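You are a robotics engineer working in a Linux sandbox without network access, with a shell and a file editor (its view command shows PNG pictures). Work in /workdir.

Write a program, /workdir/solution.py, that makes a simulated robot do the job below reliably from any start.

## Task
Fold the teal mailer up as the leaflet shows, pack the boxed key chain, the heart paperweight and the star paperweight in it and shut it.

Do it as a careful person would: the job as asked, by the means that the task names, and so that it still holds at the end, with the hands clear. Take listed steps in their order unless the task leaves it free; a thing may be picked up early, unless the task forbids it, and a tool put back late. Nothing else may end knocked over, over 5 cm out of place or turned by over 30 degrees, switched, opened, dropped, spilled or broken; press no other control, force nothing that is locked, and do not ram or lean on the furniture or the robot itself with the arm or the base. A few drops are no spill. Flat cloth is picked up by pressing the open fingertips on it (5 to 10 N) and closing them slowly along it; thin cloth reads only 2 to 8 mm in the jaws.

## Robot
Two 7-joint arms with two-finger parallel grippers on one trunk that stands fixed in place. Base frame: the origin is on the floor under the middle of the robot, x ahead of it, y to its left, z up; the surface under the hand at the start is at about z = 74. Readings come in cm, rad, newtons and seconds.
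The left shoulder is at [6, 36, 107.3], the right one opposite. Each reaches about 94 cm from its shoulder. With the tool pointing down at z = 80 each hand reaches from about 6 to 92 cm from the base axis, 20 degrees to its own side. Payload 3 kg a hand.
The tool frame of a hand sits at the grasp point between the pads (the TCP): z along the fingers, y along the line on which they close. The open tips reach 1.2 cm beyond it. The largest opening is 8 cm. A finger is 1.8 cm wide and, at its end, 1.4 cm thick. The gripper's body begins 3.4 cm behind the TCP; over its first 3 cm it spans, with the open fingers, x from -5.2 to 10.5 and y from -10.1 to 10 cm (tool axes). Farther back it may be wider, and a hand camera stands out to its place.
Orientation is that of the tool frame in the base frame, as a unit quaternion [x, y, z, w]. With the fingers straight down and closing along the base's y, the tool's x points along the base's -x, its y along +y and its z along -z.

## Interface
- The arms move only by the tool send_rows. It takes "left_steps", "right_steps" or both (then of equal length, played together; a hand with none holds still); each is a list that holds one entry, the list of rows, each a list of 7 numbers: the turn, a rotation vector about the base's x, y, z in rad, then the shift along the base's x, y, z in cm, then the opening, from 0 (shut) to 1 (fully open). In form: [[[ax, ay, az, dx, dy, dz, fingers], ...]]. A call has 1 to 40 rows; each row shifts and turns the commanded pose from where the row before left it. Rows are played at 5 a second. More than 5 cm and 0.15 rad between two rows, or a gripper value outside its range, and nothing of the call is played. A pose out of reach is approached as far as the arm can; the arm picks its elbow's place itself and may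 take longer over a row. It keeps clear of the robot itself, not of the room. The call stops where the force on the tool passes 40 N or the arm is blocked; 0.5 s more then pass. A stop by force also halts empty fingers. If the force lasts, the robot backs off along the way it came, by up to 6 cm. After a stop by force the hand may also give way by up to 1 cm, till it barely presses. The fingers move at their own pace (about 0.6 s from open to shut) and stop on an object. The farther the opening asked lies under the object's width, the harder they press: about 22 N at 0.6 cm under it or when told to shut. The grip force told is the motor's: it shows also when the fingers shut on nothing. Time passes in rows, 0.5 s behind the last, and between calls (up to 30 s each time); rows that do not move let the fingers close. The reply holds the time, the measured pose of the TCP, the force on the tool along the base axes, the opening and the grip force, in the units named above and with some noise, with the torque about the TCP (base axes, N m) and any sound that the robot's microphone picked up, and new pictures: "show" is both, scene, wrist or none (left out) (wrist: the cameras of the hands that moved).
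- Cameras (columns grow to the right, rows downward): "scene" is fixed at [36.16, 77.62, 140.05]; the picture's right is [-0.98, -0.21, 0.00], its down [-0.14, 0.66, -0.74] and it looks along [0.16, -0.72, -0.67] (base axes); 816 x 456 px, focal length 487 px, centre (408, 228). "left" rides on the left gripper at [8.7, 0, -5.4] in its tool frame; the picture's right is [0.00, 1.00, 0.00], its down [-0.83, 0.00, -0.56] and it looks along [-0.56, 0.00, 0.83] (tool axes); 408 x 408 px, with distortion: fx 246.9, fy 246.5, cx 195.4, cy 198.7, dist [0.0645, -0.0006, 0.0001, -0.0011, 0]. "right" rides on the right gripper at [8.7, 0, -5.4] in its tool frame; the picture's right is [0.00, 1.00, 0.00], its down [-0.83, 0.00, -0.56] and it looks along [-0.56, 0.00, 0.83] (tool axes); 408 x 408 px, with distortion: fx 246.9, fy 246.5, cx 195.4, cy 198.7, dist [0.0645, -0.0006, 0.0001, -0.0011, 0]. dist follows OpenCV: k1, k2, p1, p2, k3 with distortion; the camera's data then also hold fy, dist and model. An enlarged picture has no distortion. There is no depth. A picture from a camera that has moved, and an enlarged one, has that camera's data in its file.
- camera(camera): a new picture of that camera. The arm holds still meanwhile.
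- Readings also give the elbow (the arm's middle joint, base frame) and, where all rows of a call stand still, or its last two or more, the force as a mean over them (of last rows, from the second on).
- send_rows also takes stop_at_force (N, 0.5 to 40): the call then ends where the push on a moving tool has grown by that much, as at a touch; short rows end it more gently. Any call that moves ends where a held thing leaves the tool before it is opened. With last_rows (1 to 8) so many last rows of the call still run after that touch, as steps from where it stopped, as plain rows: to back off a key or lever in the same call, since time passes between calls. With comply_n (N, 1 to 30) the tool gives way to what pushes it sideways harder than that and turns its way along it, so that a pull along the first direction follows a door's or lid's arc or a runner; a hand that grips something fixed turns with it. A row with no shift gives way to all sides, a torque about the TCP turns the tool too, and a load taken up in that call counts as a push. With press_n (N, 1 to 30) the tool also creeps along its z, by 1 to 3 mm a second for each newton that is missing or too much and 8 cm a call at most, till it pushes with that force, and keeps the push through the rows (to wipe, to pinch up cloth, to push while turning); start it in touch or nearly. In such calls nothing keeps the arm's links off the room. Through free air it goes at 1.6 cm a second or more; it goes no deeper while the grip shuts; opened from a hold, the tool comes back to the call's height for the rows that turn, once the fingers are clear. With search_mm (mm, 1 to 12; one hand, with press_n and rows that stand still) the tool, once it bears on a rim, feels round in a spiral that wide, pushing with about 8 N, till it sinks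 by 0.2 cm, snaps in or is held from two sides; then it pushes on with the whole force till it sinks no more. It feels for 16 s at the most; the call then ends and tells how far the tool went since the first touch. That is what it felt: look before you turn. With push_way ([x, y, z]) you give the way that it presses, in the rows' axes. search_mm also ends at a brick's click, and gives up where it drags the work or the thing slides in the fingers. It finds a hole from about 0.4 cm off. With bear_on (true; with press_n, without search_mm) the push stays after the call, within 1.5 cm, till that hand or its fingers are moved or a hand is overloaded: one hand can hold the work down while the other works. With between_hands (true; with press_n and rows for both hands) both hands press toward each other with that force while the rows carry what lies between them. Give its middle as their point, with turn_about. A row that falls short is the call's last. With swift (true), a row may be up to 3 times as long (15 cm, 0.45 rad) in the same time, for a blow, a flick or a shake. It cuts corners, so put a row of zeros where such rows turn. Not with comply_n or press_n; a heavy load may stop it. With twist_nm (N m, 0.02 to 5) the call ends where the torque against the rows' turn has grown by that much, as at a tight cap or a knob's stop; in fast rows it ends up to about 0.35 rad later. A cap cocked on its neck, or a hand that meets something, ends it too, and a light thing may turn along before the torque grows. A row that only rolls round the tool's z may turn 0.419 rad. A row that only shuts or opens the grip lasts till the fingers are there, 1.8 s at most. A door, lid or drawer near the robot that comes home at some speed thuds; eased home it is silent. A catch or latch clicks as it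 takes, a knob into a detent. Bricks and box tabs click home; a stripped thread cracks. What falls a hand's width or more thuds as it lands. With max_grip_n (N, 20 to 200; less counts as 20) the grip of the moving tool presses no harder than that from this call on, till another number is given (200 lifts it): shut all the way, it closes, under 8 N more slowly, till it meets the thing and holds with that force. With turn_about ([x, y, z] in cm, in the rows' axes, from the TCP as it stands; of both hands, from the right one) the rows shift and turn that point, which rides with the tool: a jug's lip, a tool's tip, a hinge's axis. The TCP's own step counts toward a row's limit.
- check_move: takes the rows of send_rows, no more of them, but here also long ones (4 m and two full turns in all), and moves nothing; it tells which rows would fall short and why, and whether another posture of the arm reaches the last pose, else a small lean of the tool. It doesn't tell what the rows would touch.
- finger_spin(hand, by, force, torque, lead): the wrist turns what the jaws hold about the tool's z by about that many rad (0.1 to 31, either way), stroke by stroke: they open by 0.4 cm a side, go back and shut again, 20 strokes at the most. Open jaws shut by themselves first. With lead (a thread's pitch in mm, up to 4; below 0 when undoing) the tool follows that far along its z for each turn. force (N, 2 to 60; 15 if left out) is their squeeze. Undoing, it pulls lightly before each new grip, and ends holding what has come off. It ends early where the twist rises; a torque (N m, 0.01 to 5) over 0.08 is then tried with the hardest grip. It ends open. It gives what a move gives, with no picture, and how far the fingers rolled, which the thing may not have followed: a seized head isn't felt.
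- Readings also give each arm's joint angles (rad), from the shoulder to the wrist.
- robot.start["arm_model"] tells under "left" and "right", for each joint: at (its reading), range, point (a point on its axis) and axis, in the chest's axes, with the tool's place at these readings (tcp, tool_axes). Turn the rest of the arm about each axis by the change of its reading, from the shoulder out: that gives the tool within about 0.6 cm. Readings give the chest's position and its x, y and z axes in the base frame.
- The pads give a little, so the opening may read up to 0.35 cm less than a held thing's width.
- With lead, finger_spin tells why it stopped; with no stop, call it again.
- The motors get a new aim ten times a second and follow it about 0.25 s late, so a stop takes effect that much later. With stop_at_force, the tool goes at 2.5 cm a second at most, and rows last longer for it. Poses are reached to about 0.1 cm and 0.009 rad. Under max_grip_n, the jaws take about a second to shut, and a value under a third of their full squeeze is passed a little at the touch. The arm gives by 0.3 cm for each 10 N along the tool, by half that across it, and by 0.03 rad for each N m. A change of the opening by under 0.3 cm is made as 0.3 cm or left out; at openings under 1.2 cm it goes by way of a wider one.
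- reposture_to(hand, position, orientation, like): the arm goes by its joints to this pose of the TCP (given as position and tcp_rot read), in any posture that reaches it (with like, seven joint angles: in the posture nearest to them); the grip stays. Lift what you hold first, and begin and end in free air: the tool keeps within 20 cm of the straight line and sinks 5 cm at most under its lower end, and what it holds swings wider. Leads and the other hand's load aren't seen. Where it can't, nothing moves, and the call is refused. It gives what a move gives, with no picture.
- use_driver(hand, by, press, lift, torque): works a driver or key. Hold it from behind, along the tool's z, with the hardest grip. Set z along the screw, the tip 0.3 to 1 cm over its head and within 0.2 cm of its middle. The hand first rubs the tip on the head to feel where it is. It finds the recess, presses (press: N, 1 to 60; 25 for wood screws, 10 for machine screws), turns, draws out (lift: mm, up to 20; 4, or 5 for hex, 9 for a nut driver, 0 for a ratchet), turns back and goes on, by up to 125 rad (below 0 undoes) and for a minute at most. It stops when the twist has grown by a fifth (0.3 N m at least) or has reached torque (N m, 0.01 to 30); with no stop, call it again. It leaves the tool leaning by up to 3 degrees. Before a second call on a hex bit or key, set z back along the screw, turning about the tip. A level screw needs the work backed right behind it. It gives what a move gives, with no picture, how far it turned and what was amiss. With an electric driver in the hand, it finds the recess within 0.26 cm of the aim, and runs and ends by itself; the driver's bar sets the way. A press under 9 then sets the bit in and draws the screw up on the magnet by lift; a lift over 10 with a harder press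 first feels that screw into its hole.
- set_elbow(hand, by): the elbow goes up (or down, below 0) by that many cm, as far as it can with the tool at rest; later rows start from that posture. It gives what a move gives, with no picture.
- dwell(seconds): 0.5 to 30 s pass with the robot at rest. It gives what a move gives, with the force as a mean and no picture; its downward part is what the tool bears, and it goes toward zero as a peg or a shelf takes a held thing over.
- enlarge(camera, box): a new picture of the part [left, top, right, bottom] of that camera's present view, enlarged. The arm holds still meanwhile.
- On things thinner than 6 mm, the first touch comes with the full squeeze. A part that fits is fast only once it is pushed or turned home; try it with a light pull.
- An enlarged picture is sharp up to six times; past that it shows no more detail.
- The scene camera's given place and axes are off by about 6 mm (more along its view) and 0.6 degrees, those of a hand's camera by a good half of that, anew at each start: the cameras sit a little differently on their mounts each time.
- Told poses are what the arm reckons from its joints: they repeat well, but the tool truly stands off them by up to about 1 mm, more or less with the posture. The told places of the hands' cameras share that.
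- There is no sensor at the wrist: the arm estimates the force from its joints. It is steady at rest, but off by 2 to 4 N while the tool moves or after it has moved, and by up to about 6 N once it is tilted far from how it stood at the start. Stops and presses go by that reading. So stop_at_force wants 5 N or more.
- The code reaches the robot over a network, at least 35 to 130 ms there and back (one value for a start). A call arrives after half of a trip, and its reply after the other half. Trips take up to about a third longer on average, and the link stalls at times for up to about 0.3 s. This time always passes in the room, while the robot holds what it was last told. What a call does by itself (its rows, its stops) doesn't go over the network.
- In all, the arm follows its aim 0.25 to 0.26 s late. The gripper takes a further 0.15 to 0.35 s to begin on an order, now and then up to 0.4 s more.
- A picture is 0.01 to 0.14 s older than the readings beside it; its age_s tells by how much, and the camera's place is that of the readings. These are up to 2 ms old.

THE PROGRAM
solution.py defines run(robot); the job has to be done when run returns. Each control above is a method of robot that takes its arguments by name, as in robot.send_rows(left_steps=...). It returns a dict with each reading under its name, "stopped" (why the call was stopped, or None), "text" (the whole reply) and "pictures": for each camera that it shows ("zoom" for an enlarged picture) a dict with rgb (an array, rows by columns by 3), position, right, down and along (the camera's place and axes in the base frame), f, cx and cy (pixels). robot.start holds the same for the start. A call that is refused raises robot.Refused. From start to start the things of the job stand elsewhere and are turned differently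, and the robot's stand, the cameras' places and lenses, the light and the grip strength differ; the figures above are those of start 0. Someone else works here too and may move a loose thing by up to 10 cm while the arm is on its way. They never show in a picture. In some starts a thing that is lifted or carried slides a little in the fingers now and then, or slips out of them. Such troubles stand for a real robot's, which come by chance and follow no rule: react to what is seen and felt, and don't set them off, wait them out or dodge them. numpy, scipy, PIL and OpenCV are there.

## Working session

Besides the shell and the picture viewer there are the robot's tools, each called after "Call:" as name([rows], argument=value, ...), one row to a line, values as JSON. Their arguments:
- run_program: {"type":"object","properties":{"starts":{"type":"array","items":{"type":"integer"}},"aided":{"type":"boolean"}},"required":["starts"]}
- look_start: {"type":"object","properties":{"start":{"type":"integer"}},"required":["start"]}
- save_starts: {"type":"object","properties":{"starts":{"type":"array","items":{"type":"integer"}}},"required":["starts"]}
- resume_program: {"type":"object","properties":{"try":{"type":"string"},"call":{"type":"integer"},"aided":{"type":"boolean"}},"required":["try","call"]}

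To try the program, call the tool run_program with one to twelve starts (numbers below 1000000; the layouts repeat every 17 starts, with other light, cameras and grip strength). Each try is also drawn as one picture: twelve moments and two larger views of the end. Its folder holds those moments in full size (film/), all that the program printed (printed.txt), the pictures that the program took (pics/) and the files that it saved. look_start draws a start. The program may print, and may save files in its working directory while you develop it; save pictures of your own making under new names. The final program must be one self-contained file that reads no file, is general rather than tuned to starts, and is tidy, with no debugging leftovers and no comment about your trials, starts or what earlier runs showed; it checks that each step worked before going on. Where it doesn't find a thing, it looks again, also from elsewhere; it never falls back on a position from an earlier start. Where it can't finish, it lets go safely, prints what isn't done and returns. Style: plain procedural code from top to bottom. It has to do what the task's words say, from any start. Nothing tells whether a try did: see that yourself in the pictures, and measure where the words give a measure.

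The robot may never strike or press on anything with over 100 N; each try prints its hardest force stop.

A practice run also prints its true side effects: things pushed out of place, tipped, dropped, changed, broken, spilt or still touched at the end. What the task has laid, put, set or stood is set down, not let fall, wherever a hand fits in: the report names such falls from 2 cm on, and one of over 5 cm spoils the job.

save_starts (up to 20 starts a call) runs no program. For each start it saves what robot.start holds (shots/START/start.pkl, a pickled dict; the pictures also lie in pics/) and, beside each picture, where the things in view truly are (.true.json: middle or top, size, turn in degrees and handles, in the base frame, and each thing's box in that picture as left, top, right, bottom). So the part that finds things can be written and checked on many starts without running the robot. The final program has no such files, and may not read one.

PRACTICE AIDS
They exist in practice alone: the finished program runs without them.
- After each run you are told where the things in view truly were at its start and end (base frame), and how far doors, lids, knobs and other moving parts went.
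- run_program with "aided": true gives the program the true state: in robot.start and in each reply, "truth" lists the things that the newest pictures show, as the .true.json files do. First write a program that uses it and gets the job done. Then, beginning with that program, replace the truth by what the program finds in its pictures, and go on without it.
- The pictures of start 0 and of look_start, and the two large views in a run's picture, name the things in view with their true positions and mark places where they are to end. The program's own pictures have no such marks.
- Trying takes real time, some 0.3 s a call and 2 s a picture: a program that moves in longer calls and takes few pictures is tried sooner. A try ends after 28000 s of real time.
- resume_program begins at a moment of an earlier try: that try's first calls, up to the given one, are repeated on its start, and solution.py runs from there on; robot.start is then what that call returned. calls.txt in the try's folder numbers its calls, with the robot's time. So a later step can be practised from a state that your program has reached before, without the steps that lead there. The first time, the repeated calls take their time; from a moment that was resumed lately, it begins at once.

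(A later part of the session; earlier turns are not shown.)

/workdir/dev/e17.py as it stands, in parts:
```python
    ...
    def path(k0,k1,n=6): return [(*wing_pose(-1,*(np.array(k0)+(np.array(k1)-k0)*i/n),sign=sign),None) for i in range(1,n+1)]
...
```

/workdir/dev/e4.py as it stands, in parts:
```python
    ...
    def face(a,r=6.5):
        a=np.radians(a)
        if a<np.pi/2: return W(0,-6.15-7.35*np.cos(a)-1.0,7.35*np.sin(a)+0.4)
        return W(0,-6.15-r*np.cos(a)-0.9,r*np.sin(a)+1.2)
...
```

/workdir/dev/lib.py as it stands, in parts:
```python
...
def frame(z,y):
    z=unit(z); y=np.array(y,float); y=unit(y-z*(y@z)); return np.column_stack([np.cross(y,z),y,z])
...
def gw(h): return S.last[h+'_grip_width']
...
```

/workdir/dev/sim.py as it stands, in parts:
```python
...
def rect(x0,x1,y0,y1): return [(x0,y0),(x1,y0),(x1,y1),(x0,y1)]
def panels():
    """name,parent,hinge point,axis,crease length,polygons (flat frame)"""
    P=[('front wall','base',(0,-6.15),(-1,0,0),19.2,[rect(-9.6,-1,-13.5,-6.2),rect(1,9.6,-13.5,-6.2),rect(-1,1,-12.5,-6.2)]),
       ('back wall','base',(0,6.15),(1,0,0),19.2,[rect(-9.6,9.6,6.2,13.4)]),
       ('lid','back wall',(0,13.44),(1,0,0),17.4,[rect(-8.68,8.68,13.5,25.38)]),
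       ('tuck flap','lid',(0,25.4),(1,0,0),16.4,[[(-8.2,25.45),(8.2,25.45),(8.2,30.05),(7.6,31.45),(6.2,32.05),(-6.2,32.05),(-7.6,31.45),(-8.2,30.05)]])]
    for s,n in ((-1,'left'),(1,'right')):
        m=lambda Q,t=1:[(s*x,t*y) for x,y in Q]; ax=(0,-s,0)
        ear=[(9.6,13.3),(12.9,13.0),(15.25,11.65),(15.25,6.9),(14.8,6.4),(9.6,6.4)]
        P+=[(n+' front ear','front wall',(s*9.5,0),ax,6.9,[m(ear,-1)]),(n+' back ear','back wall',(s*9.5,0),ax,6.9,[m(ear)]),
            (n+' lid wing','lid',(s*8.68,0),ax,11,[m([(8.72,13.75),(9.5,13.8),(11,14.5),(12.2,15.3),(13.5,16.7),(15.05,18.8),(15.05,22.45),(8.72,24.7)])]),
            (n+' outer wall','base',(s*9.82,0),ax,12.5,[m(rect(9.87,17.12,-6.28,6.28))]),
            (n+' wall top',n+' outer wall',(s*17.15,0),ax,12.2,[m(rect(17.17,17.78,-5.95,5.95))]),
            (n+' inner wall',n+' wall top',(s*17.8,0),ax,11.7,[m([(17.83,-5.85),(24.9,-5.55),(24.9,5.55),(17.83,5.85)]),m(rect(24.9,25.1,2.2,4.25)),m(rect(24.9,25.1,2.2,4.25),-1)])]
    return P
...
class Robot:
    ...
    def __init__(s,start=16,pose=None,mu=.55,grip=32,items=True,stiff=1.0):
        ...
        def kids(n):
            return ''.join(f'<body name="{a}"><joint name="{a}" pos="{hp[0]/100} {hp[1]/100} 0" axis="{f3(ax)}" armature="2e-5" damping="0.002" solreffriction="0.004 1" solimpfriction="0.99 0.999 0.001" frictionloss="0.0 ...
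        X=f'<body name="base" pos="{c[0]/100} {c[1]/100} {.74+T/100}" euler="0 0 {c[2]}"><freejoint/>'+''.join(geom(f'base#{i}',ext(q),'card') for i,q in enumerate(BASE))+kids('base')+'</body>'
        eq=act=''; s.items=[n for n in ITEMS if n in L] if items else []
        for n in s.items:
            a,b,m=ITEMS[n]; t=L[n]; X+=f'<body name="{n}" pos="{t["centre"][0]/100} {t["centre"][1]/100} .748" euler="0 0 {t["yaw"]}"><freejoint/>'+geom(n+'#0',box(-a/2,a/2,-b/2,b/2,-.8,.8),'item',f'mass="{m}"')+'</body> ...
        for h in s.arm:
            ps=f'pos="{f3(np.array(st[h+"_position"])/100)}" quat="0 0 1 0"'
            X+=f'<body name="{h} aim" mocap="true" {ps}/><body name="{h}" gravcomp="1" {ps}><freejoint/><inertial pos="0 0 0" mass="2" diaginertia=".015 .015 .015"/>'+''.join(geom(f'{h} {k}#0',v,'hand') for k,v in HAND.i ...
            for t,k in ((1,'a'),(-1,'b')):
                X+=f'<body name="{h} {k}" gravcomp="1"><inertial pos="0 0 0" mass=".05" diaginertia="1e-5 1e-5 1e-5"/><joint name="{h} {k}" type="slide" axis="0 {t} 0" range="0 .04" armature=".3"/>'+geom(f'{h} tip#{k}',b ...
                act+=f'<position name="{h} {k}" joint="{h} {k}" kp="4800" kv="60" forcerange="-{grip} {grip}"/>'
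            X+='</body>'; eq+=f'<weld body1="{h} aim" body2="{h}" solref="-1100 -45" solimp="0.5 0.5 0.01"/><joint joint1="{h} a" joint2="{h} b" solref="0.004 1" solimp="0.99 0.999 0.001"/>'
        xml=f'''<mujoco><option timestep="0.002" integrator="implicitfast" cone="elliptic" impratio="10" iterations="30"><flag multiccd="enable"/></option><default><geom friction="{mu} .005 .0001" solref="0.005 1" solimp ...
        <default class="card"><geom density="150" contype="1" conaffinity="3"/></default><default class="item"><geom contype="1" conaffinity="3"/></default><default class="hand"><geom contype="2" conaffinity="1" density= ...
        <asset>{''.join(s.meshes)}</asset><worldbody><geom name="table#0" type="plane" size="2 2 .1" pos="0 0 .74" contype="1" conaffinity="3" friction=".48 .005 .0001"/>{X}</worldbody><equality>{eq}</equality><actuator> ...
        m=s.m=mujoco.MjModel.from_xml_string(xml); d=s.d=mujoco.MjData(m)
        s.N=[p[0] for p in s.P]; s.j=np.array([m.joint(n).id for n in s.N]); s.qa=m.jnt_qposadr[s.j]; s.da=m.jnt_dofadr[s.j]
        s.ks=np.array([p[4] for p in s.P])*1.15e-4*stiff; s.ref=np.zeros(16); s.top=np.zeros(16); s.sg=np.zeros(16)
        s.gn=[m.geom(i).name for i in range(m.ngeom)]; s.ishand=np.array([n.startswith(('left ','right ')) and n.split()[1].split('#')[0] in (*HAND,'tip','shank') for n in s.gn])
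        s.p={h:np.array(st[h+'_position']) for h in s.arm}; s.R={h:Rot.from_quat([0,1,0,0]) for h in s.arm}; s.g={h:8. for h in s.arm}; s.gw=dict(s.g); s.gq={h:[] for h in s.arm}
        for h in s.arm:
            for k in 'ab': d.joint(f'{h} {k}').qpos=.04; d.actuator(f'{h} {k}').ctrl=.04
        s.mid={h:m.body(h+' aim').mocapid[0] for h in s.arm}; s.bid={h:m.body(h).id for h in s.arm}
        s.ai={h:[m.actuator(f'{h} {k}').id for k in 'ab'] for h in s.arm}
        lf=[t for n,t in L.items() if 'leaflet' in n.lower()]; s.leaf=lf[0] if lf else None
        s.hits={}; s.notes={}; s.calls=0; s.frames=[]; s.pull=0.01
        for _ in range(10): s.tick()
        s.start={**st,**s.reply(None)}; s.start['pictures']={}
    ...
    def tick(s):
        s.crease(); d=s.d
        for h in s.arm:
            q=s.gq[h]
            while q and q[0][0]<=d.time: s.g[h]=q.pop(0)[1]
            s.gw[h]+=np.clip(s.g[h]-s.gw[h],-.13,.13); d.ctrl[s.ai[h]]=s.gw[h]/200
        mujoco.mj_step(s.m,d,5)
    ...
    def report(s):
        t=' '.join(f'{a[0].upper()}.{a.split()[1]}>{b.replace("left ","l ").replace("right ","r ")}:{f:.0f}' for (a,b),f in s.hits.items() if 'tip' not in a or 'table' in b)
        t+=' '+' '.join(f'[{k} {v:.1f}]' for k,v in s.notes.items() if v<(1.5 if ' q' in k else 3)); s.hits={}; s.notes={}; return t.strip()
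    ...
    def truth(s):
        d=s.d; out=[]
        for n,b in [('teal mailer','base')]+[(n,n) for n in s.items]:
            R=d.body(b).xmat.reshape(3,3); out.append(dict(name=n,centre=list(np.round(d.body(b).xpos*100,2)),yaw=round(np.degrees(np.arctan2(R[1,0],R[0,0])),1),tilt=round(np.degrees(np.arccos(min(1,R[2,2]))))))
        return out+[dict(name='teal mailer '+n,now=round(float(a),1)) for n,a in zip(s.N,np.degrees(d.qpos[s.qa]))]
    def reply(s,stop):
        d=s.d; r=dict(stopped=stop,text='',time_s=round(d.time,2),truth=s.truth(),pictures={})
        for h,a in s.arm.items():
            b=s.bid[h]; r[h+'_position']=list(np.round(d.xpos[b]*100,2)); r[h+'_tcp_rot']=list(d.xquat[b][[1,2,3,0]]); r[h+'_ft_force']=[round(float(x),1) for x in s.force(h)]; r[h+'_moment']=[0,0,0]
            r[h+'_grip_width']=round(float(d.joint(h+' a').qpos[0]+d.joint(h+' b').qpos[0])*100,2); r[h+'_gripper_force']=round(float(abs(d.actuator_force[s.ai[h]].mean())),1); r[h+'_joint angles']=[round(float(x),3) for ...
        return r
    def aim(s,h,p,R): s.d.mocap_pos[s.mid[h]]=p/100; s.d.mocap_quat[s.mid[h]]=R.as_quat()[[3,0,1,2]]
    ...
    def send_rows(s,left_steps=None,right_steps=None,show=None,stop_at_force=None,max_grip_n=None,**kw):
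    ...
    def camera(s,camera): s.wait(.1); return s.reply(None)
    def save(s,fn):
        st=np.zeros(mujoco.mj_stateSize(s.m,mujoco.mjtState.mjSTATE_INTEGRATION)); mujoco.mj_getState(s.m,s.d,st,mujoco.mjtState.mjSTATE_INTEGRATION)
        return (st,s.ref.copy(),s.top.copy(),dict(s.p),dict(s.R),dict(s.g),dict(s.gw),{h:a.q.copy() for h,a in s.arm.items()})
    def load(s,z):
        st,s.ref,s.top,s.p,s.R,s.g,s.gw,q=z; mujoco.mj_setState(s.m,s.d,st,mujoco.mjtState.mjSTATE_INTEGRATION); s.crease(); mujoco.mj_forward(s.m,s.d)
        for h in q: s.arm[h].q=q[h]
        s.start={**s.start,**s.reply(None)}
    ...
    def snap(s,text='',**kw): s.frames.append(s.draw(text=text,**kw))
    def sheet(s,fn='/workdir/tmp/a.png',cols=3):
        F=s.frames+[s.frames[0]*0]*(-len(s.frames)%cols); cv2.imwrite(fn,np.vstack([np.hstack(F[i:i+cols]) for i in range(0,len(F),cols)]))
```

View /workdir/tmp/a.png

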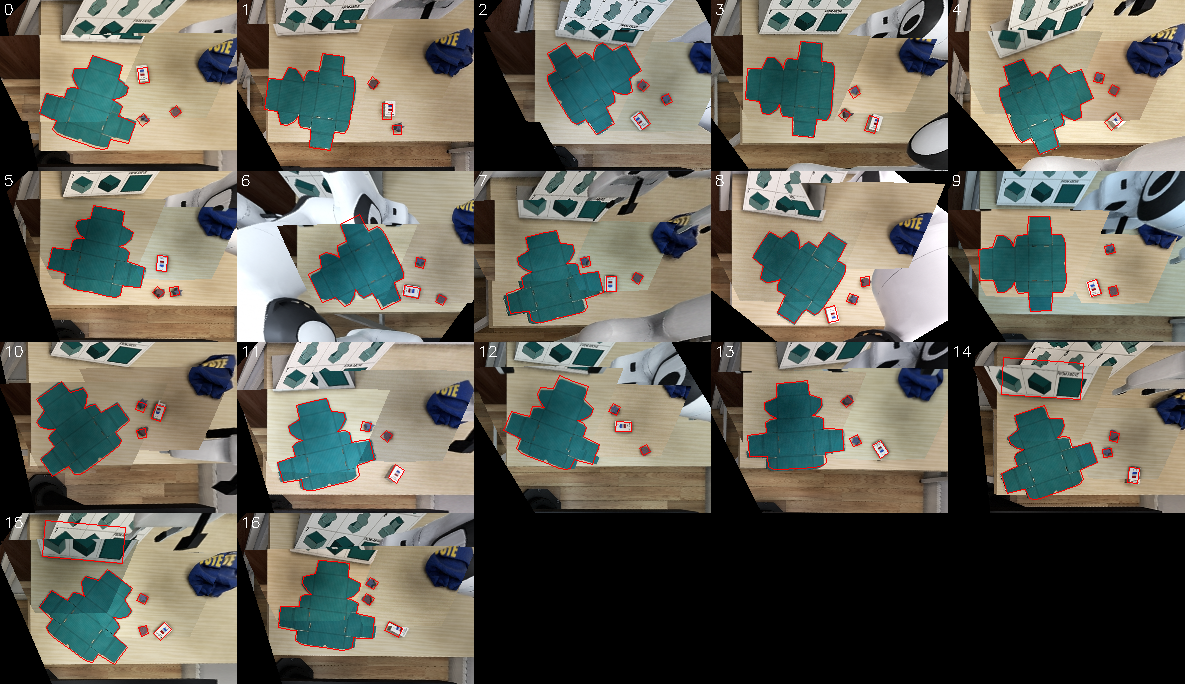

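```bash
cd /workdir; python3 - <<'EOF'
s=open('dev/sim.py').read()
s=s.replace("s.gw[h]+=np.clip(s.g[h]-s.gw[h],-.13,.13)","s.gw[h]+=np.clip((s.g[h] if s.g[h]>0 else -1.5)-s.gw[h],-.13,.13)")
s=s.replace('solref="-1100 -45"','solref="-750 -36"').replace("*4400","*3000").replace("40+110*","40+150*").replace('diaginertia=".015 .015 .015"','diaginertia=".022 .022 .022"').replace("s.pull=0.01","s.pull=0.02")
s=s.replace("lf=[t for n,t in L.items() if 'leaflet' in n.lower()]; s.leaf=lf[0] if lf else None","a=np.radians(c[2]); s.leaf=dict(centre=[c[0]-9*np.sin(a)+37.5,c[1]+9*np.cos(a)],yaw=90,size=[50,19,26.5])")
s=s.replace("centre=list(np.round(d.body(b).xpos*100,2)),yaw=round(np.degrees(np.arctan2(R[1,0],R[0,0])),1)","centre=np.round(d.body(b).xpos*100,2).tolist(),yaw=round(float(np.degrees(np.arctan2(R[1,0],R[0,0]))),1)")
s=s.replace("list(np.round(d.xpos[b]*100,2))","np.round(d.xpos[b]*100,2).tolist()")
open('dev/sim.py','w').write(s)
EOF
cat > dev/core.py <<'EOF'
from types import SimpleNamespace

import cv2
import numpy as np
from scipy.spatial.transform import Rotation

HAND = {-1: 'left', 1: 'right'}
X, Y, Z = np.eye(3)
TABLE = 74.0
HALF = 0.145

job = SimpleNamespace()


class Failed(Exception):
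    """A step did not work and cannot be made good."""


def unit(v):
    return np.asarray(v, float) / np.linalg.norm(v)


def sin(degrees):
    return np.sin(np.radians(degrees))


def cos(degrees):
    return np.cos(np.radians(degrees))


def turn(axis, degrees):
    return Rotation.from_rotvec(unit(axis) * np.radians(degrees)).as_matrix()


def tool(along, camera):
    """Tool axes with the fingers pointing along one way and the camera on the given side."""
    z = unit(along)
    x = unit(camera - z * (z @ camera))
    return np.column_stack([x, np.cross(z, x), z])


def vec(*parts):
    return np.array(parts, float)


def note(reply):
    job.reading.update(reply)
    return reply


def measured(side):
    name = HAND[side]
    return vec(*job.reading[name + '_position']), Rotation.from_quat(job.reading[name + '_tcp_rot']).as_matrix()


def width(side):
    return job.reading[HAND[side] + '_grip_width']


def aim_of(side):
    """The commanded pose of a hand in the mailer's frame."""
    place, axes, _ = job.aim[side]
    return job.axes.T @ (place - job.origin), job.axes.T @ axes


def step(side, place=None, axes=None, opening=None, pace=4.0, rows=1):
    """One leg of a hand's way, given in the mailer's frame; pace is in cm a row."""
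    return [{side: (None if place is None else job.origin + job.axes @ place,
                    None if axes is None else job.axes @ axes, opening, pace, rows)}]


def both(first, second):
    """Two ways played at the same time, leg by leg."""
    count = max(len(first), len(second))
    return [{**a, **b} for a, b in zip(first + [{}] * count, second + [{}] * count)][:count]


def move(legs):
    """Play the legs; tells whether they all ran without a stop."""
    sides = {side for leg in legs for side in leg}
    rows = {side: [] for side in sides}
    for leg in legs:
        change, count = {}, 1
        for side in sides:
            place, axes, opening = job.aim[side]
            to_place, to_axes, to_opening, pace, least = leg.get(side, (None, None, None, 1, 1))
            job.aim[side] = (place if to_place is None else to_place, axes if to_axes is None else to_axes,
                             opening if to_opening is None else to_opening)
            spin, shift = Rotation.from_matrix(job.aim[side][1] @ axes.T).as_rotvec(), job.aim[side][0] - place
            change[side] = np.concatenate([spin, shift])
            count = max(count, least, int(np.ceil(max(np.linalg.norm(shift) / pace, np.linalg.norm(spin) / 0.145) - 1e-6)))
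        for side in sides:
            rows[side] += [[*map(float, change[side] / count), float(np.clip(job.aim[side][2] / 8, 0, 1))]] * count
    total = len(rows[side])
    size = int(np.ceil(total / np.ceil(total / 40)))
    for first in range(0, total, size):
        reply = note(job.robot.send_rows(**{HAND[side] + '_steps': [rows[side][first:first + size]] for side in sides}))
        watch()
        if reply['stopped']:
            print('stopped:', reply['stopped'])
            for side in HAND:
                job.aim[side] = (*measured(side), job.aim[side][2])
            return False
    for side in sides:
        if np.linalg.norm(measured(side)[0] - job.aim[side][0]) > 1.7:
            print('the', HAND[side], 'hand fell short')
            job.aim[side] = (*measured(side), job.aim[side][2])
            return False
    return True


def begin(robot):
    job.robot, job.reading, job.truth = robot, dict(robot.start), {}
    job.aim = {side: (*measured(side), 0 if width(side) < 1.2 and job.reading[HAND[side] + '_gripper_force'] > 15 else width(side)) for side in HAND}
    watch()


def watch():
    for t in job.reading.pop('truth', None) or []:
        job.truth[t['name'].replace('teal mailer ', '')] = t


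def locate():
    m = job.truth['teal mailer']
    job.origin, job.axes = vec(*m['centre'][:2], TABLE), turn(Z, m['yaw'])


SHORT = {'front wall': 'F', 'back wall': 'B', 'lid': 'lid', 'tuck flap': 'tuck', 'front ear': 'fe', 'back ear': 'be', 'lid wing': 'w', 'outer wall': 'o', 'wall top': 't', 'inner wall': 'i'}


def tell(tag, cams=('left', 'right'), **view):
    sim = hasattr(job.robot, 'report')
    if not sim:
        for c in cams:
            note(job.robot.camera(camera=c)); watch()
    m = job.truth['teal mailer']
    d = job.axes.T @ (vec(*m['centre']) - job.origin)
    yaw = (m['yaw'] - np.degrees(np.arctan2(job.axes[1, 0], job.axes[0, 0])) + 180) % 360 - 180
    name = lambda n: SHORT.get(n) or n[0] + SHORT[n.split(' ', 1)[1]]
    now = {name(n): t['now'] for n, t in job.truth.items() if 'now' in t}
    old = getattr(job, 'told', {})
    ch = {n: a for n, a in now.items() if abs(a - old.get(n, 0)) > 1.5}
    job.told = {**old, **ch}
    F = ' '.join('%s %s w%.2f' % (HAND[s][0].upper(), ','.join('%.0f' % f for f in job.axes.T @ job.reading[HAND[s] + '_ft_force']), width(s)) for s in HAND)
    print('%3.0f %s: d %.1f,%.1f,%.1f %.0f/%d |' % (job.reading['time_s'], tag, *d, yaw, m['tilt']), ' '.join('%s%.0f' % x for x in ch.items()), '|', F, job.robot.report() if sim else '')
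    if sim and getattr(job.robot, 'film', False):
        job.robot.snap(tag, **{**job.robot.view, **view})
EOF
cat > dev/fold.py <<'EOF'


def lid_frame(wall, lid):
    """Origin on the lid's crease and the lid's axes: across it, along it and its inner normal."""
    return vec(0, 6.15 + 7.29 * cos(wall), HALF + 7.29 * sin(wall)), turn(X, wall + lid)


def wing_pose(side, wall, lid, wing, reach=5.9):
    """The pinch on a wing's tip."""
    origin, axes = lid_frame(wall, lid)
    out = axes @ vec(side * cos(wing), 0, sin(wing))
    return origin + axes @ vec(side * 8.68, 7.2, 0) + out * reach, tool(-out, axes[:, 1] * job.camera)


def between(keys, count):
    """Evenly spaced values from key to key."""
    keys = np.array(keys, float)
    return [a + (b - a) * k / count for a, b in zip(keys, keys[1:]) for k in range(1, count + 1)]


def prise_wing(side):
    """Squeeze the wing against a fingertip that stands on the lid, and tilt the hand: the crease takes a set."""
    out, hinge = side * X, vec(side * 8.68, 20.6, HALF)
    gap, axis = 5.77, np.cross(side * X, Z)
    axes = turn(axis, -1.6) @ tool(-Z, Y * job.camera)
    touch = hinge + out * (6.17 - gap / 2) + Z * 1.185
    pressed = touch - Z * 0.65
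    move(step(side, touch + Z * 3, axes, gap + 1.4) + step(side, touch + Z * 0.7, pace=1.5) + step(side, touch, pace=0.25, rows=4))
    move(step(side, opening=gap, rows=2))
    move(step(side, pressed, pace=0.3))
    move(step(side, opening=gap - 0.42, rows=2))
    pivot = pressed - turn(axis, -1.6) @ (out * (width(side) / 2 + 1.4) + Z * 1.2)
    legs = []
    for angle in np.linspace(0, 35, 13)[1:]:
        tilt = turn(axis, angle)
        place = pivot + tilt @ (pressed - pivot) - Z * 0.15 * min(1, angle / 10)
        legs += step(side, place, tilt @ axes)
    move(legs + step(side, rows=3) + step(side, place + Z * 0.85, pace=0.3))
    move(step(side, opening=gap + 1.5, rows=3) + step(side, place + Z * 5, pace=1.5))


def hook_wing(side, angle):
    """Slip a finger under the raised wing and pinch it."""
    out = side * X
    edge = vec(side * 8.68, 20.6, 0) + 6.37 * (out * cos(angle) + Z * sin(angle))
    place, axes = wing_pose(side, 0, 0, 57, 6.07)
    along, under = -axes[:, 2], out * sin(57) - Z * cos(57)
    depth = min(1.5, (edge[2] - 0.2 - 1.4 * cos(57)) / sin(57))
    ready = edge + along * (1.2 - depth) - under * 1.35
    move(step(side, ready + out * 3 + Z * 4, axes, 3) + step(side, ready + out * 1.5, pace=1.5) + step(side, ready, pace=0.8, rows=3))
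    move(step(side, ready - under * 0.6, opening=0, rows=4) + step(side, place, pace=0.7) + step(side, *wing_pose(side, 0, 0, 65, 6.07)))


def drag(side, origin, yaw):
    """Turn the blank about its middle until the lid points away from the robot."""
    place, axes = aim_of(side)
    middle, start = job.origin + job.axes @ (9 * Y), np.degrees(np.arctan2(job.axes[1, 0], job.axes[0, 0]))
    goal = origin + turn(Z, yaw) @ (9 * Y)
    legs = []
    for part in np.linspace(0, 1, 3 + int(abs(yaw - start) / 6))[1:]:
        job.axes = turn(Z, start + (yaw - start) * part)
        job.origin = middle + (goal - middle) * part - job.axes @ (9 * Y)
        legs += step(side, place, axes, pace=2.5)
    move(legs)


def wall_pinch(side, angle, reach):
    out = vec(0, -cos(angle), sin(angle))
    return vec(side * 2.8, -6.15, HALF) + out * reach, tool(-out, -side * X)


def fold_front(side):
    """The hand on the wing lifts the blank; the other one takes the front wall, folds it and presses it flat."""
    other = -side
    place, axes = aim_of(side)
    pitch = turn(X, -5)
    lifted = step(side, place + Z * 3.2, pitch @ axes, pace=1)
    _, down = wall_pinch(side, 52, 0)
    along, under = -down[:, 2], vec(0, -sin(52), -cos(52))
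    edge = vec(side * 2.8, -13.5, 3.6)
    ready = edge + along * (1.2 - 2.2) - under * 1.9
    move(both(lifted, step(other, ready - Y * 4 + Z * 5, down, 4)))
    move(step(other, ready - Y * 3.5, pace=2) + step(other, ready, pace=1)); tell('under')
    move(step(side, place, axes, pace=1)); tell('lowered')
    move(step(other, ready - under * 0.5 + Y * 0.7, opening=0, rows=4) + step(other, *wall_pinch(side, 52, 6.8), pace=0.7)); tell('pinched')
    legs = []
    for angle, in between([[52], [108]], 7):
        legs += step(other, *wall_pinch(side, angle, 6.8))
    move(legs + step(other, rows=5)); tell('108')
    place, _ = wall_pinch(side, 70, 6.8)
    move(step(other, *wall_pinch(side, 90, 6.8)) + step(other, place, opening=5, rows=3) + step(other, place + Z * 5)); tell('released')
    legs = step(other, vec(side * 2.8, -12.5, 12), tool(-Z, -Y), 0)
    for angle, lean in between([[40, 10], [90, 0], [178, 20]], 7):
        legs += step(other, *wall_pusher(side, angle, lean), pace=1.6)
    place, axes = wall_pusher(side, 178, 20)
    move(legs + step(other, place - Z * 0.55, pace=0.25)); tell('flat')


def wall_pusher(side, angle, lean):
    """Shut fingers against the front wall's outer face."""
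    axes = turn(X, lean) @ tool(-Z, -Y)
    out, normal = vec(0, -cos(angle), sin(angle)), vec(0, -sin(angle), -cos(angle))
    hinge = vec(side * 2.8, -6.15, HALF + 0.25 * np.clip((angle - 150) / 30, 0, 1))
    if angle + lean < 90:
        corner = hinge + out * 7.35 + axes[:, 2] * 1.5
    else:
        corner = hinge + out * np.interp(angle, [90, 178], [5.85, 6.6])
    if angle + lean > 180:
        corner = corner + (angle + lean - 180) * np.pi / 180 * 1.8 * Z
    return corner + normal * HALF + axes[:, 0] * 0.9 - axes[:, 2] * 1.2, axes


def fold_back(side):
    """Raise the back wall by the wing, then bend it well over while the lid bends back out of the way."""
    other = -side
    def way(*keys):
        return sum((step(side, wing_pose(side, *key, 6.07)[0] - Z * 0.1, wing_pose(side, *key)[1], pace=1.8) for key in between(keys, 5)), [])
    move(way((0, 0, 65), (35, 0, 50), (70, -5, 35))); tell('70')
    move(way((70, -5, 35), (90, -40, 35), (100, -65, 40))); tell('100')
    place, axes = aim_of(other)
    legs = step(other, place + Z * 0.6, pace=0.3)
    for angle, lean in between([[178, 20], [90, 0]], 5):
        legs += step(other, *wall_pusher(side, angle, lean), pace=2)
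    move(legs + step(other, vec(other * 8, -11, 13))); tell('left')
    move(way((100, -65, 40), (130, -90, 45), (162, -115, 45))); tell('162')
    move(step(side, rows=15) + way((162, -115, 45), (130, -90, 45), (90, -62, 30))); tell('90')
    place, axes = aim_of(side)
    move(step(side, opening=3, rows=3) + step(side, place - axes[:, 2] * 5) + step(side, place + vec(side * 10, -4, 8))); tell('free')
EOF
cat > dev/t3.py <<'EOF'
import sys,time,pickle; sys.path.insert(0,'/workdir/dev')
import sim,numpy as np
def prog(*files):
    g={}; exec(compile(''.join(open(f'/workdir/dev/{f}.py').read() for f in files),'prog','exec'),g); return g
def keep(r,g,name):
    j=g['job']; pickle.dump((r.args,r.save(),{k:v for k,v in vars(j).items() if k!='robot'}),open(f'/workdir/tmp/{name}.pkl','wb'))
def resume(g,name,**kw):
    args,z,d=pickle.load(open(f'/workdir/tmp/{name}.pkl','rb')); r=new(**{**args,**kw}); r.load(z); vars(g['job']).update(d,robot=r); return r
def new(**kw):
    r=sim.Robot(**kw); r.args=kw; r.film=True; r.view={}; return r
if __name__=='__main__':
    g=prog('core','fold'); globals().update(g); r=new(start=16); begin(r); locate(); job.camera=-1; s=-1
    move(step(s,vec(-12,20,12),tool(-Z,-Y)))
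    for k in range(2): locate(); prise_wing(s); tell('prise')
    locate(); hook_wing(s,job.truth['left lid wing']['now']); tell('hook'); locate()
    drag(s,vec(48,17,74),-90); tell('drag'); locate(); keep(r,g,'dragged'); r.frames=[]
    fold_front(s); fold_back(s); keep(r,g,'walls'); r.sheet(cols=4)
EOF
time python3 dev/t3.py
```

```text
 13 prise: d 0.2,-0.1,0.1 -0/0 | lw10 | L 0,0,0 w7.27 R 0,0,0 w8.00 L.tip>table:4
 25 prise: d 0.2,-0.1,0.1 -1/0 | lw21 | L 0,0,0 w7.27 R 0,0,0 w8.00 L.tip>table:4
 31 hook: d -0.1,0.1,0.2 -0/0 | lw64 | L 0,-0,0 w0.19 R 0,0,0 w8.00 
 32 drag: d -0.1,-0.1,0.2 -0/0 |  | L -0,0,-0 w0.23 R 0,0,0 w8.00 Traceback (most recent call last):
  File "/workdir/dev/t3.py", line 16, in <module>
    drag(s,vec(48,17,74),-90); tell('drag'); locate(); keep(r,g,'dragged'); r.frames=[]
                                                       ~~~~^^^^^^^^^^^^^^^
  File "/workdir/dev/t3.py", line 6, in keep
    j=g['job']; pickle.dump((r.args,r.save(),{k:v for k,v in vars(j).items() if k!='robot'}),open(f'/workdir/tmp/{name}.pkl','wb'))
                                    ~~~~~~^^
TypeError: Robot.save() missing 1 required positional argument: 'fn'

real	0m8.184s
user	0m8.094s
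sys	0m0.109s
```

```bash
cd /workdir; sed -i 's/def save(s,fn)/def save(s)/' dev/sim.py; time python3 dev/t3.py
```

```text
 13 prise: d 0.2,-0.1,0.1 -0/0 | lw10 | L 0,0,0 w7.27 R 0,0,0 w8.00 L.tip>table:4
 25 prise: d 0.2,-0.1,0.1 -1/0 | lw21 | L 0,0,0 w7.27 R 0,0,0 w8.00 L.tip>table:4
 31 hook: d -0.1,0.1,0.2 -0/0 | lw64 | L 0,-0,0 w0.19 R 0,0,0 w8.00 
 32 drag: d -0.1,-0.1,0.2 -0/0 |  | L -0,0,-0 w0.23 R 0,0,0 w8.00 
 38 under: d -1.0,-0.6,3.6 -1/11 | F2 lid-4 lw53 rw2 ro3 rt2 ri2 | L -1,2,-0 w0.11 R 1,-2,0 w4.04 R.shank>front wall:11 [r trunk -1.7]
 39 lowered: d -1.2,-0.6,2.6 -2/6 | lid-0 tuck2 lw60 ro-1 rt0 ri0 | L -0,1,0 w0.12 R 0,-1,-0 w4.01 R.shank>front wall:0 [r trunk 2.3]
 41 pinched: d -1.0,-1.0,1.3 -1/1 | F51 B3 lid-5 tuck-0 lw65 rw-0 | L -1,2,-1 w0.16 R 1,-2,0 w0.28 R.shank>front wall:3 [r trunk 2.5]
 44 108: d -0.8,0.3,1.2 0/4 | F104 B10 lid2 lw67 | L -2,3,-1 w-0.01 R 2,-3,0 w0.28 
 46 released: d -1.9,-0.8,2.2 -2/6 | F52 B-1 lid-4 lw58 rw2 rt2 ri2 | L 0,0,-0 w0.06 R 0,0,0 w5.00 R.shank>front wall:0
 53 flat: d 0.8,2.5,0.2 6/0 | F166 B7 lid5 lfe-66 lw64 rfe-72 rw-0 rt-0 ri-0 | L -2,4,0 w0.05 R -2,-3,26 w-0.32 L.palm>l lid wing:38 L.shank>l lid wing:18 R.shank>front wall:1 R.palm>l front ear:26
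 56 70: d 1.5,5.7,0.3 17/1 | F158 B84 lid-11 lfe-52 lw21 rfe-64 | L -1,3,-0 w0.06 R 0,-4,15 w-0.32 R.palm>l front ear:25 L.shank>l lid wing:10
 58 100: d 1.6,5.9,0.3 16/1 | B107 lid-59 lw31 | L -1,3,-1 w0.24 R 1,-4,13 w-0.32 R.palm>l front ear:8
 61 left: d 2.6,-2.1,0.2 10/0 | F88 B62 lid-22 lfe-28 lw34 rfe-36 | L -0,0,-0 w0.21 R 0,0,0 w-0.32 R.palm>l front ear:9 [arms 2.8]
 64 162: d 4.2,-9.3,2.6 16/23 | F91 B40 lid37 | L -0,1,2 w0.18 R 0,0,0 w-0.32 
 69 90: d -2.5,-9.0,4.0 -6/17 | F88 B43 lid-4 lw27 ro1 rt2 ri2 | L 0,0,-0 w0.22 R 0,0,0 w-0.32 
 71 free: d -3.1,-8.2,0.1 -10/0 | B42 lid6 lw31 rfe-34 | L 0,0,0 w3.00 R 0,0,0 w-0.32 
real	0m17.649s
user	0m17.712s
sys	0m0.060s
```

View /workdir/tmp/a.png

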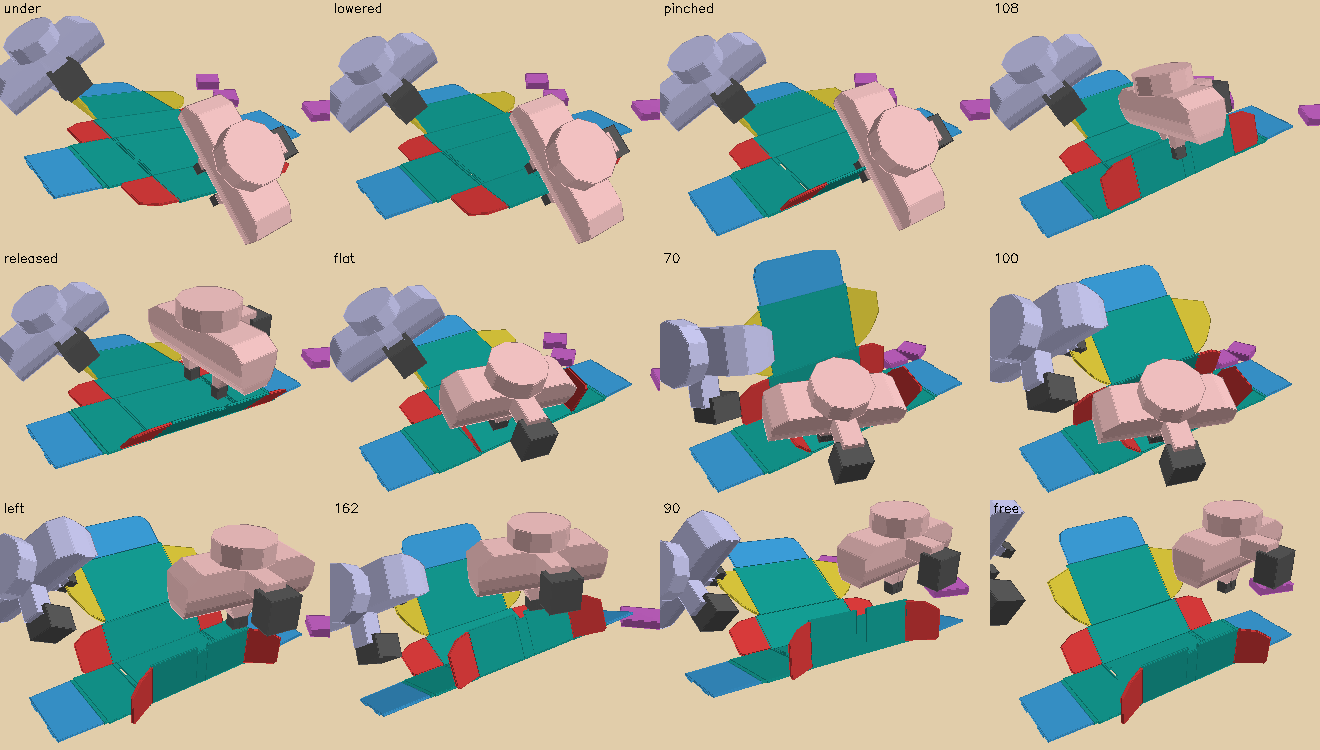

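```bash
cd /workdir; python3 - <<'EOF'
s=open('dev/sim.py').read()
s=s.replace("[m([(8.72,13.75),(9.5,13.8),(11,14.5),(12.2,15.3),(13.5,16.7),(15.05,18.8),(15.05,22.45),(8.72,24.7)])]","[m([(8.72,13.75),(9.5,13.8),(11,14.5),(12.2,15.3),(13.5,16.7),(15.05,18.8),(8.72,18.8)]),m(rect(8.72,15.05,18.8,22.45)),m([(15.05,22.45),(8.72,24.7),(8.72,22.45)])]")
s=s.replace("ear=[(9.6,13.3),(12.9,13.0),(15.25,11.65),(15.25,6.9),(14.8,6.4),(9.6,6.4)]","ear=[[(9.6,13.3),(12.9,13.0),(15.25,11.65),(9.6,11.65)],rect(9.6,15.25,6.9,11.65),[(15.25,6.9),(14.8,6.45),(11,6.45),(9.6,6.9)]]")
s=s.replace("[m(ear,-1)]","[m(e,-1) for e in ear]").replace("[m(ear)]","[m(e) for e in ear]")
s=s.replace("[[(-8.2,25.45),(8.2,25.45),(8.2,30.05),(7.6,31.45),(6.2,32.05),(-6.2,32.05),(-7.6,31.45),(-8.2,30.05)]]","[rect(-8.2,8.2,25.45,30.05),rect(-6.2,6.2,30.05,32.05)]+[[(t*8.2,30.05),(t*7.6,31.45),(t*6.2,32.05),(t*6.2,30.05)] for t in (-1,1)]")
s=s.replace('solimp="0.98 0.998 0.0005"','solimp="0.99 0.999 0.0003"').replace('impratio="10"','impratio="20"')
open('dev/sim.py','w').write(s)
EOF
time python3 dev/t3.py
```

```text
 13 prise: d 0.2,-0.1,0.1 -0/0 | lw10 | L 0,0,0 w7.27 R 0,0,0 w8.00 L.tip>table:4
 25 prise: d 0.2,-0.1,0.1 -0/0 | lw20 | L 0,0,0 w7.27 R 0,0,0 w8.00 L.tip>table:4
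 31 hook: d 0.2,0.1,0.2 -0/0 | lw63 | L 1,-1,3 w0.27 R 0,0,0 w8.00 
 32 drag: d 0.0,0.1,0.2 0/0 |  | L 1,0,3 w0.27 R 0,0,0 w8.00 
 38 under: d -0.0,-0.3,2.9 0/8 | lid-2 lw57 rw2 ro2 | L -0,0,-0 w0.27 R 0,-0,-0 w4.01 R.shank>front wall:0 [r trunk -1.6]
 39 lowered: d -0.0,0.1,1.3 0/7 | F2 B4 lid3 lw64 rw0 ro-1 | L -1,0,4 w0.27 R -0,-0,-0 w4.01 R.shank>front wall:0 [r trunk 2.4]
 41 pinched: d -0.0,-0.2,0.8 0/4 | F45 lid1 | L -0,-6,5 w0.27 R -1,7,-0 w0.28 R.shank>front wall:3 [r trunk 2.6]
 44 108: d 0.1,0.1,0.7 0/5 | F104 | L 0,1,4 w0.27 R 0,-4,1 w0.27 
 46 released: d 0.0,0.0,0.2 0/0 | F58 B-0 | L 0,-1,4 w0.27 R 0,0,0 w5.00 
 53 flat: d 0.1,0.1,0.1 0/0 | F170 lfe-52 rfe-55 | L 0,1,3 w0.27 R 0,-8,27 w-0.32 R.palm>l front ear:3
 56 70: d 0.1,0.1,0.1 0/0 | B67 lid-1 lw36 | L -2,1,-2 w0.27 R 1,-7,27 w-0.33 R.palm>l front ear:4
 58 100: d 0.1,0.1,0.1 0/0 | B97 lid-61 lw40 rfe-57 | L -4,2,6 w0.27 R 1,-7,27 w-0.33 R.palm>l front ear:4
 61 left: d 0.4,-0.2,0.1 2/0 | F100 B94 lid-58 lfe-27 rfe-30 | L -2,2,5 w0.27 R 0,0,0 w-0.32 R.palm>l front ear:4 [arms 2.8]
 64 162: d 0.4,-0.1,0.1 2/0 | B159 lid-114 lbe-7 lw41 rbe-7 | L 0,-3,6 w0.28 R 0,0,0 w-0.32 
 69 90: d 0.2,-0.1,0.1 0/0 | F96 B88 lid-61 lbe-0 lw30 rfe-28 rbe-0 | L 0,-0,1 w0.27 R 0,0,0 w-0.32 
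 71 free: d 0.2,-0.1,0.1 0/0 | lfe-26 | L 0,0,0 w3.00 R 0,0,0 w-0.32 
real	0m21.113s
user	0m21.056s
sys	0m0.069s
```

```bash
cd /workdir; cat > dev/m1.py <<'EOF'


def run(robot):
    begin(robot); locate(); job.camera = -1; s = -1
    move(step(s, vec(-12, 20, 12), tool(-Z, -Y))); tell('over')
    for k in range(2):
        locate(); prise_wing(s); tell('prise')
    locate(); hook_wing(s, job.truth['left lid wing']['now']); tell('hook'); locate()
    drag(s, job.origin + job.axes @ (9 * Y) - 9 * X, -90); tell('drag'); locate()
    fold_front(s); fold_back(s)
EOF
sed -i "s/def tell(tag, cams=('left', 'right')/def tell(tag, cams=('scene', 'left')/" dev/core.py
cat dev/core.py dev/fold.py dev/m1.py > solution.py
```

```text
(no output)
```

Call:
run_program(starts=[16,11], aided=true)

```text
start 16: the program crashed; ended at 2 s after 2 calls; force stops 0; side effects: none; picture: runs/030_start16/film.png
truly, at the start (base frame, cm): teal mailer middle [47.7, 18.1, 74.1], turned -97.0 degrees; boxed key chain middle [43.9, -17.2, 74.8], turned -28.0 degrees; teal mailer inside top [48.1, 18.1, 74.3], turned -97.0 degrees; heart paperweight middle [59.8, -3.9, 74.8], turned 58.0 degrees; star paperweight middle [68.2, -5.8, 74.8], turned -126.0 degrees; teal mailer left back ear middle [58.7, 29.2, 74.1], turned to 0.0 degrees (shut 90.0, open 0.0); teal mailer back wall middle [57.4, 17.0, 74.1], turned to -0.0 degrees (shut 90.0, open 0.0); teal mailer left lid wing middle [68.3, 27.2, 74.1], turned to 0.0 degrees (shut 90.0, open 0.0); teal mailer left outer wall middle [49.2, 31.5, 74.1], turned to 0.0 degrees (shut 90.0, open 0.0); teal mailer lid middle [67.0, 15.8, 74.1], turned to -0.0 degrees (shut 90.0, open 0.0); teal mailer left wall top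 middle [49.7, 35.5, 74.1], turned to 0.0 degrees (shut 90.0, open 0.0); teal mailer left inner wall middle [50.2, 39.4, 74.1], turned to 0.0 degrees (shut 90.0, open 0.0); teal mailer tuck flap middle [76.2, 14.7, 74.1], turned to -0.0 degrees (shut 90.0, open 0.0); teal mailer left front ear middle [39.5, 31.4, 74.1], turned to -0.0 degrees (shut 90.0, open 0.0); teal mailer right back ear middle [55.8, 4.8, 74.1], turned to 0.0 degrees (shut 90.0, open 0.0); teal mailer right lid wing middle [65.6, 4.5, 74.1], turned to 0.0 degrees (shut 90.0, open 0.0)
truly, at the end (base frame, cm): teal mailer middle [47.7, 18.1, 74.1], turned -97.0 degrees; boxed key chain middle [43.9, -17.2, 74.8], turned -28.0 degrees; teal mailer inside top [48.1, 18.1, 74.3], turned -97.0 degrees; heart paperweight middle [59.8, -3.9, 74.8], turned 58.0 degrees; star paperweight middle [68.2, -5.8, 74.8], turned -126.0 degrees; teal mailer left lid wing middle [68.3, 27.2, 74.1], turned to 0.0 degrees (shut 90.0, open 0.0); teal mailer left back ear middle [58.7, 29.2, 74.1], turned to 0.0 degrees (shut 90.0, open 0.0); teal mailer lid middle [67.0, 15.8, 74.1], turned to -0.0 degrees (shut 90.0, open 0.0); teal mailer tuck flap middle [76.2, 14.7, 74.1], turned to -0.0 degrees (shut 90.0, open 0.0); teal mailer back wall middle [57.4, 17.0, 74.1], turned to -0.0 degrees (shut 90.0, open 0.0); teal mailer left outer wall middle [49.2, 31.5, 74.1], turned to 0.0 degrees (shut 90.0, open 0.0); teal mailer left wall top middle [49.7, 35.5, 74.1], turned to 0.0 degrees (shut 90.0, open 0.0); mailer leaflet middle [90.7, 14.5, 87.3], turned -100.0 degrees; teal mailer left inner wall middle [50.2, 39.4, 74.1], turned to 0.0 degrees (shut 90.0, open 0.0); teal mailer right lid wing middle [65.6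, 4.5, 74.1], turned to 0.0 degrees (shut 90.0, open 0.0); teal mailer right back ear middle [55.8, 4.8, 74.1], turned to 0.0 degrees (shut 90.0, open 0.0)
truly, parts that move: teal mailer left back ear turns from 90 (shut) to 0 (open) degrees: 0 at the start, 0 to 0 on the way, 0 at the end; teal mailer back wall turns from 90 (shut) to 0 (open) degrees: -0 at the start, -0 to -0 on the way, -0 at the end; teal mailer left lid wing turns from 90 (shut) to 0 (open) degrees: 0 at the start, 0 to 0 on the way, 0 at the end; teal mailer left outer wall turns from 90 (shut) to 0 (open) degrees: 0 at the start, 0 to 0 on the way, 0 at the end; teal mailer lid turns from 90 (shut) to 0 (open) degrees: -0 at the start, -0 to -0 on the way, -0 at the end; teal mailer left wall top turns from 90 (shut) to 0 (open) degrees: 0 at the start, 0 to 0 on the way, 0 at the end; teal mailer left inner wall turns from 90 (shut) to 0 (open) degrees: 0 at the start, 0 to 0 on the way, 0 at the end; teal mailer tuck flap turns from 90 (shut) to 0 (open) degrees: -0 at the start, -0 to -0 on the way, -0 at the end
Traceback (most recent call last):
  File "solution.py", line 280, in run
    move(step(s, vec(-12, 20, 12), tool(-Z, -Y))); tell('over')
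                                                   ~~~~^^^^^^^^
  File "solution.py", line 145, in tell
    print('%3.0f %s: d %.1f,%.1f,%.1f %.0f/%d |' % (job.reading['time_s'], tag, *d, yaw, m['tilt']), ' '.join('%s%.0f' % x for x in ch.items()), '|', F, job.robot.report() if sim else '')
                                                                                                                                                         ~~~~~~~~~~~~~~~~^^
Refused: no such method

start 11: the program crashed; ended at 2 s after 2 calls; force stops 0; side effects: none; picture: runs/030_start11/film.png
truly, at the start (base frame, cm): teal mailer middle [42.7, 18.2, 74.1], turned -76.0 degrees; boxed key chain middle [35.8, -18.5, 74.8], turned -121.0 degrees; teal mailer inside top [43.0, 18.3, 74.3], turned -76.0 degrees; heart paperweight middle [55.7, -13.5, 74.8], turned 141.0 degrees; star paperweight middle [60.6, -2.8, 74.8], turned -102.0 degrees; teal mailer back wall middle [52.2, 20.5, 74.1], turned to -0.0 degrees (shut 90.0, open 0.0); teal mailer left back ear middle [49.2, 32.4, 74.1], turned to 0.0 degrees (shut 90.0, open 0.0); teal mailer left outer wall middle [39.5, 31.4, 74.1], turned to 0.0 degrees (shut 90.0, open 0.0); teal mailer left wall top middle [38.6, 35.2, 74.1], turned to 0.0 degrees (shut 90.0, open 0.0); teal mailer lid middle [61.6, 22.8, 74.1], turned to -0.0 degrees (shut 90.0, open 0.0); teal mailer left lid wing middle [58.9, 33.9, 74.1], turned to 0.0 degrees (shut 90.0, open 0.0); teal mailer front wall middle [33.2, 15.9, 74.1], turned to 0.0 degrees (shut 90.0, open 0.0); teal mailer left front ear middle [30.4, 27.9, 74.1], turned to -0.0 degrees (shut 90.0, open 0.0); teal mailer left inner wall middle [37.6, 39.0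, 74.1], turned to 0.0 degrees (shut 90.0, open 0.0); teal mailer right back ear middle [54.9, 8.6, 74.1], turned to 0.0 degrees (shut 90.0, open 0.0); teal mailer right outer wall middle [45.8, 5.1, 74.1], turned to -0.0 degrees (shut 90.0, open 0.0)
truly, at the end (base frame, cm): teal mailer middle [42.7, 18.2, 74.1], turned -76.0 degrees; boxed key chain middle [35.8, -18.5, 74.8], turned -121.0 degrees; teal mailer inside top [43.0, 18.3, 74.3], turned -76.0 degrees; heart paperweight middle [55.7, -13.5, 74.8], turned 141.0 degrees; star paperweight middle [60.6, -2.8, 74.8], turned -102.0 degrees; teal mailer left lid wing middle [58.9, 33.9, 74.1], turned to 0.0 degrees (shut 90.0, open 0.0); teal mailer left back ear middle [49.2, 32.4, 74.1], turned to 0.0 degrees (shut 90.0, open 0.0); teal mailer lid middle [61.6, 22.8, 74.1], turned to -0.0 degrees (shut 90.0, open 0.0); teal mailer tuck flap middle [70.6, 24.9, 74.1], turned to -0.0 degrees (shut 90.0, open 0.0); teal mailer back wall middle [52.2, 20.5, 74.1], turned to -0.0 degrees (shut 90.0, open 0.0); teal mailer left outer wall middle [39.5, 31.4, 74.1], turned to 0.0 degrees (shut 90.0, open 0.0); teal mailer left wall top middle [38.6, 35.2, 74.1], turned to 0.0 degrees (shut 90.0, open 0.0); teal mailer left inner wall middle [37.6, 39.0, 74.1], turned to 0.0 degrees (shut 90.0, open 0.0); teal mailer right lid wing middle [64.3, 11.7, 74.1], turned to 0.0 degrees (shut 90.0, open 0.0); teal mailer right back ear middle [54.9, 8.6, 74.1], turned to 0.0 degrees (shut 90.0, open 0.0); mailer leaflet middle [89.4, 25.1, 87.3], turned -86.0 degrees
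truly, parts that move: teal mailer back wall turns from 90 (shut) to 0 (open) degrees: -0 at the start, -0 to -0 on the way, -0 at the end; teal mailer left back ear turns from 90 (shut) to 0 (open) degrees: 0 at the start, 0 to 0 on the way, 0 at the end; teal mailer left outer wall turns from 90 (shut) to 0 (open) degrees: 0 at the start, 0 to 0 on the way, 0 at the end; teal mailer left wall top turns from 90 (shut) to 0 (open) degrees: 0 at the start, 0 to 0 on the way, 0 at the end; teal mailer lid turns from 90 (shut) to 0 (open) degrees: -0 at the start, -0 to -0 on the way, -0 at the end; teal mailer left lid wing turns from 90 (shut) to 0 (open) degrees: 0 at the start, 0 to 0 on the way, 0 at the end; teal mailer front wall turns from 90 (shut) to 0 (open) degrees: 0 at the start, 0 to 0 on the way, 0 at the end; teal mailer left front ear turns from 90 (shut) to 0 (open) degrees: -0 at the start, -0 to -0 on the way, -0 at the end
Traceback (most recent call last):
  File "solution.py", line 280, in run
    move(step(s, vec(-12, 20, 12), tool(-Z, -Y))); tell('over')
                                                   ~~~~^^^^^^^^
  File "solution.py", line 145, in tell
    print('%3.0f %s: d %.1f,%.1f,%.1f %.0f/%d |' % (job.reading['time_s'], tag, *d, yaw, m['tilt']), ' '.join('%s%.0f' % x for x in ch.items()), '|', F, job.robot.report() if sim else '')
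                                                                                                                                                         ~~~~~~~~~~~~~~~~^^
Refused: no such method
```

```bash
cd /workdir; sed -i "s/sim = hasattr(job.robot, 'report')/sim = type(job.robot).__module__ == 'sim'/" dev/core.py
cat dev/core.py dev/fold.py dev/m1.py > solution.py
```

```text
(no output)
```

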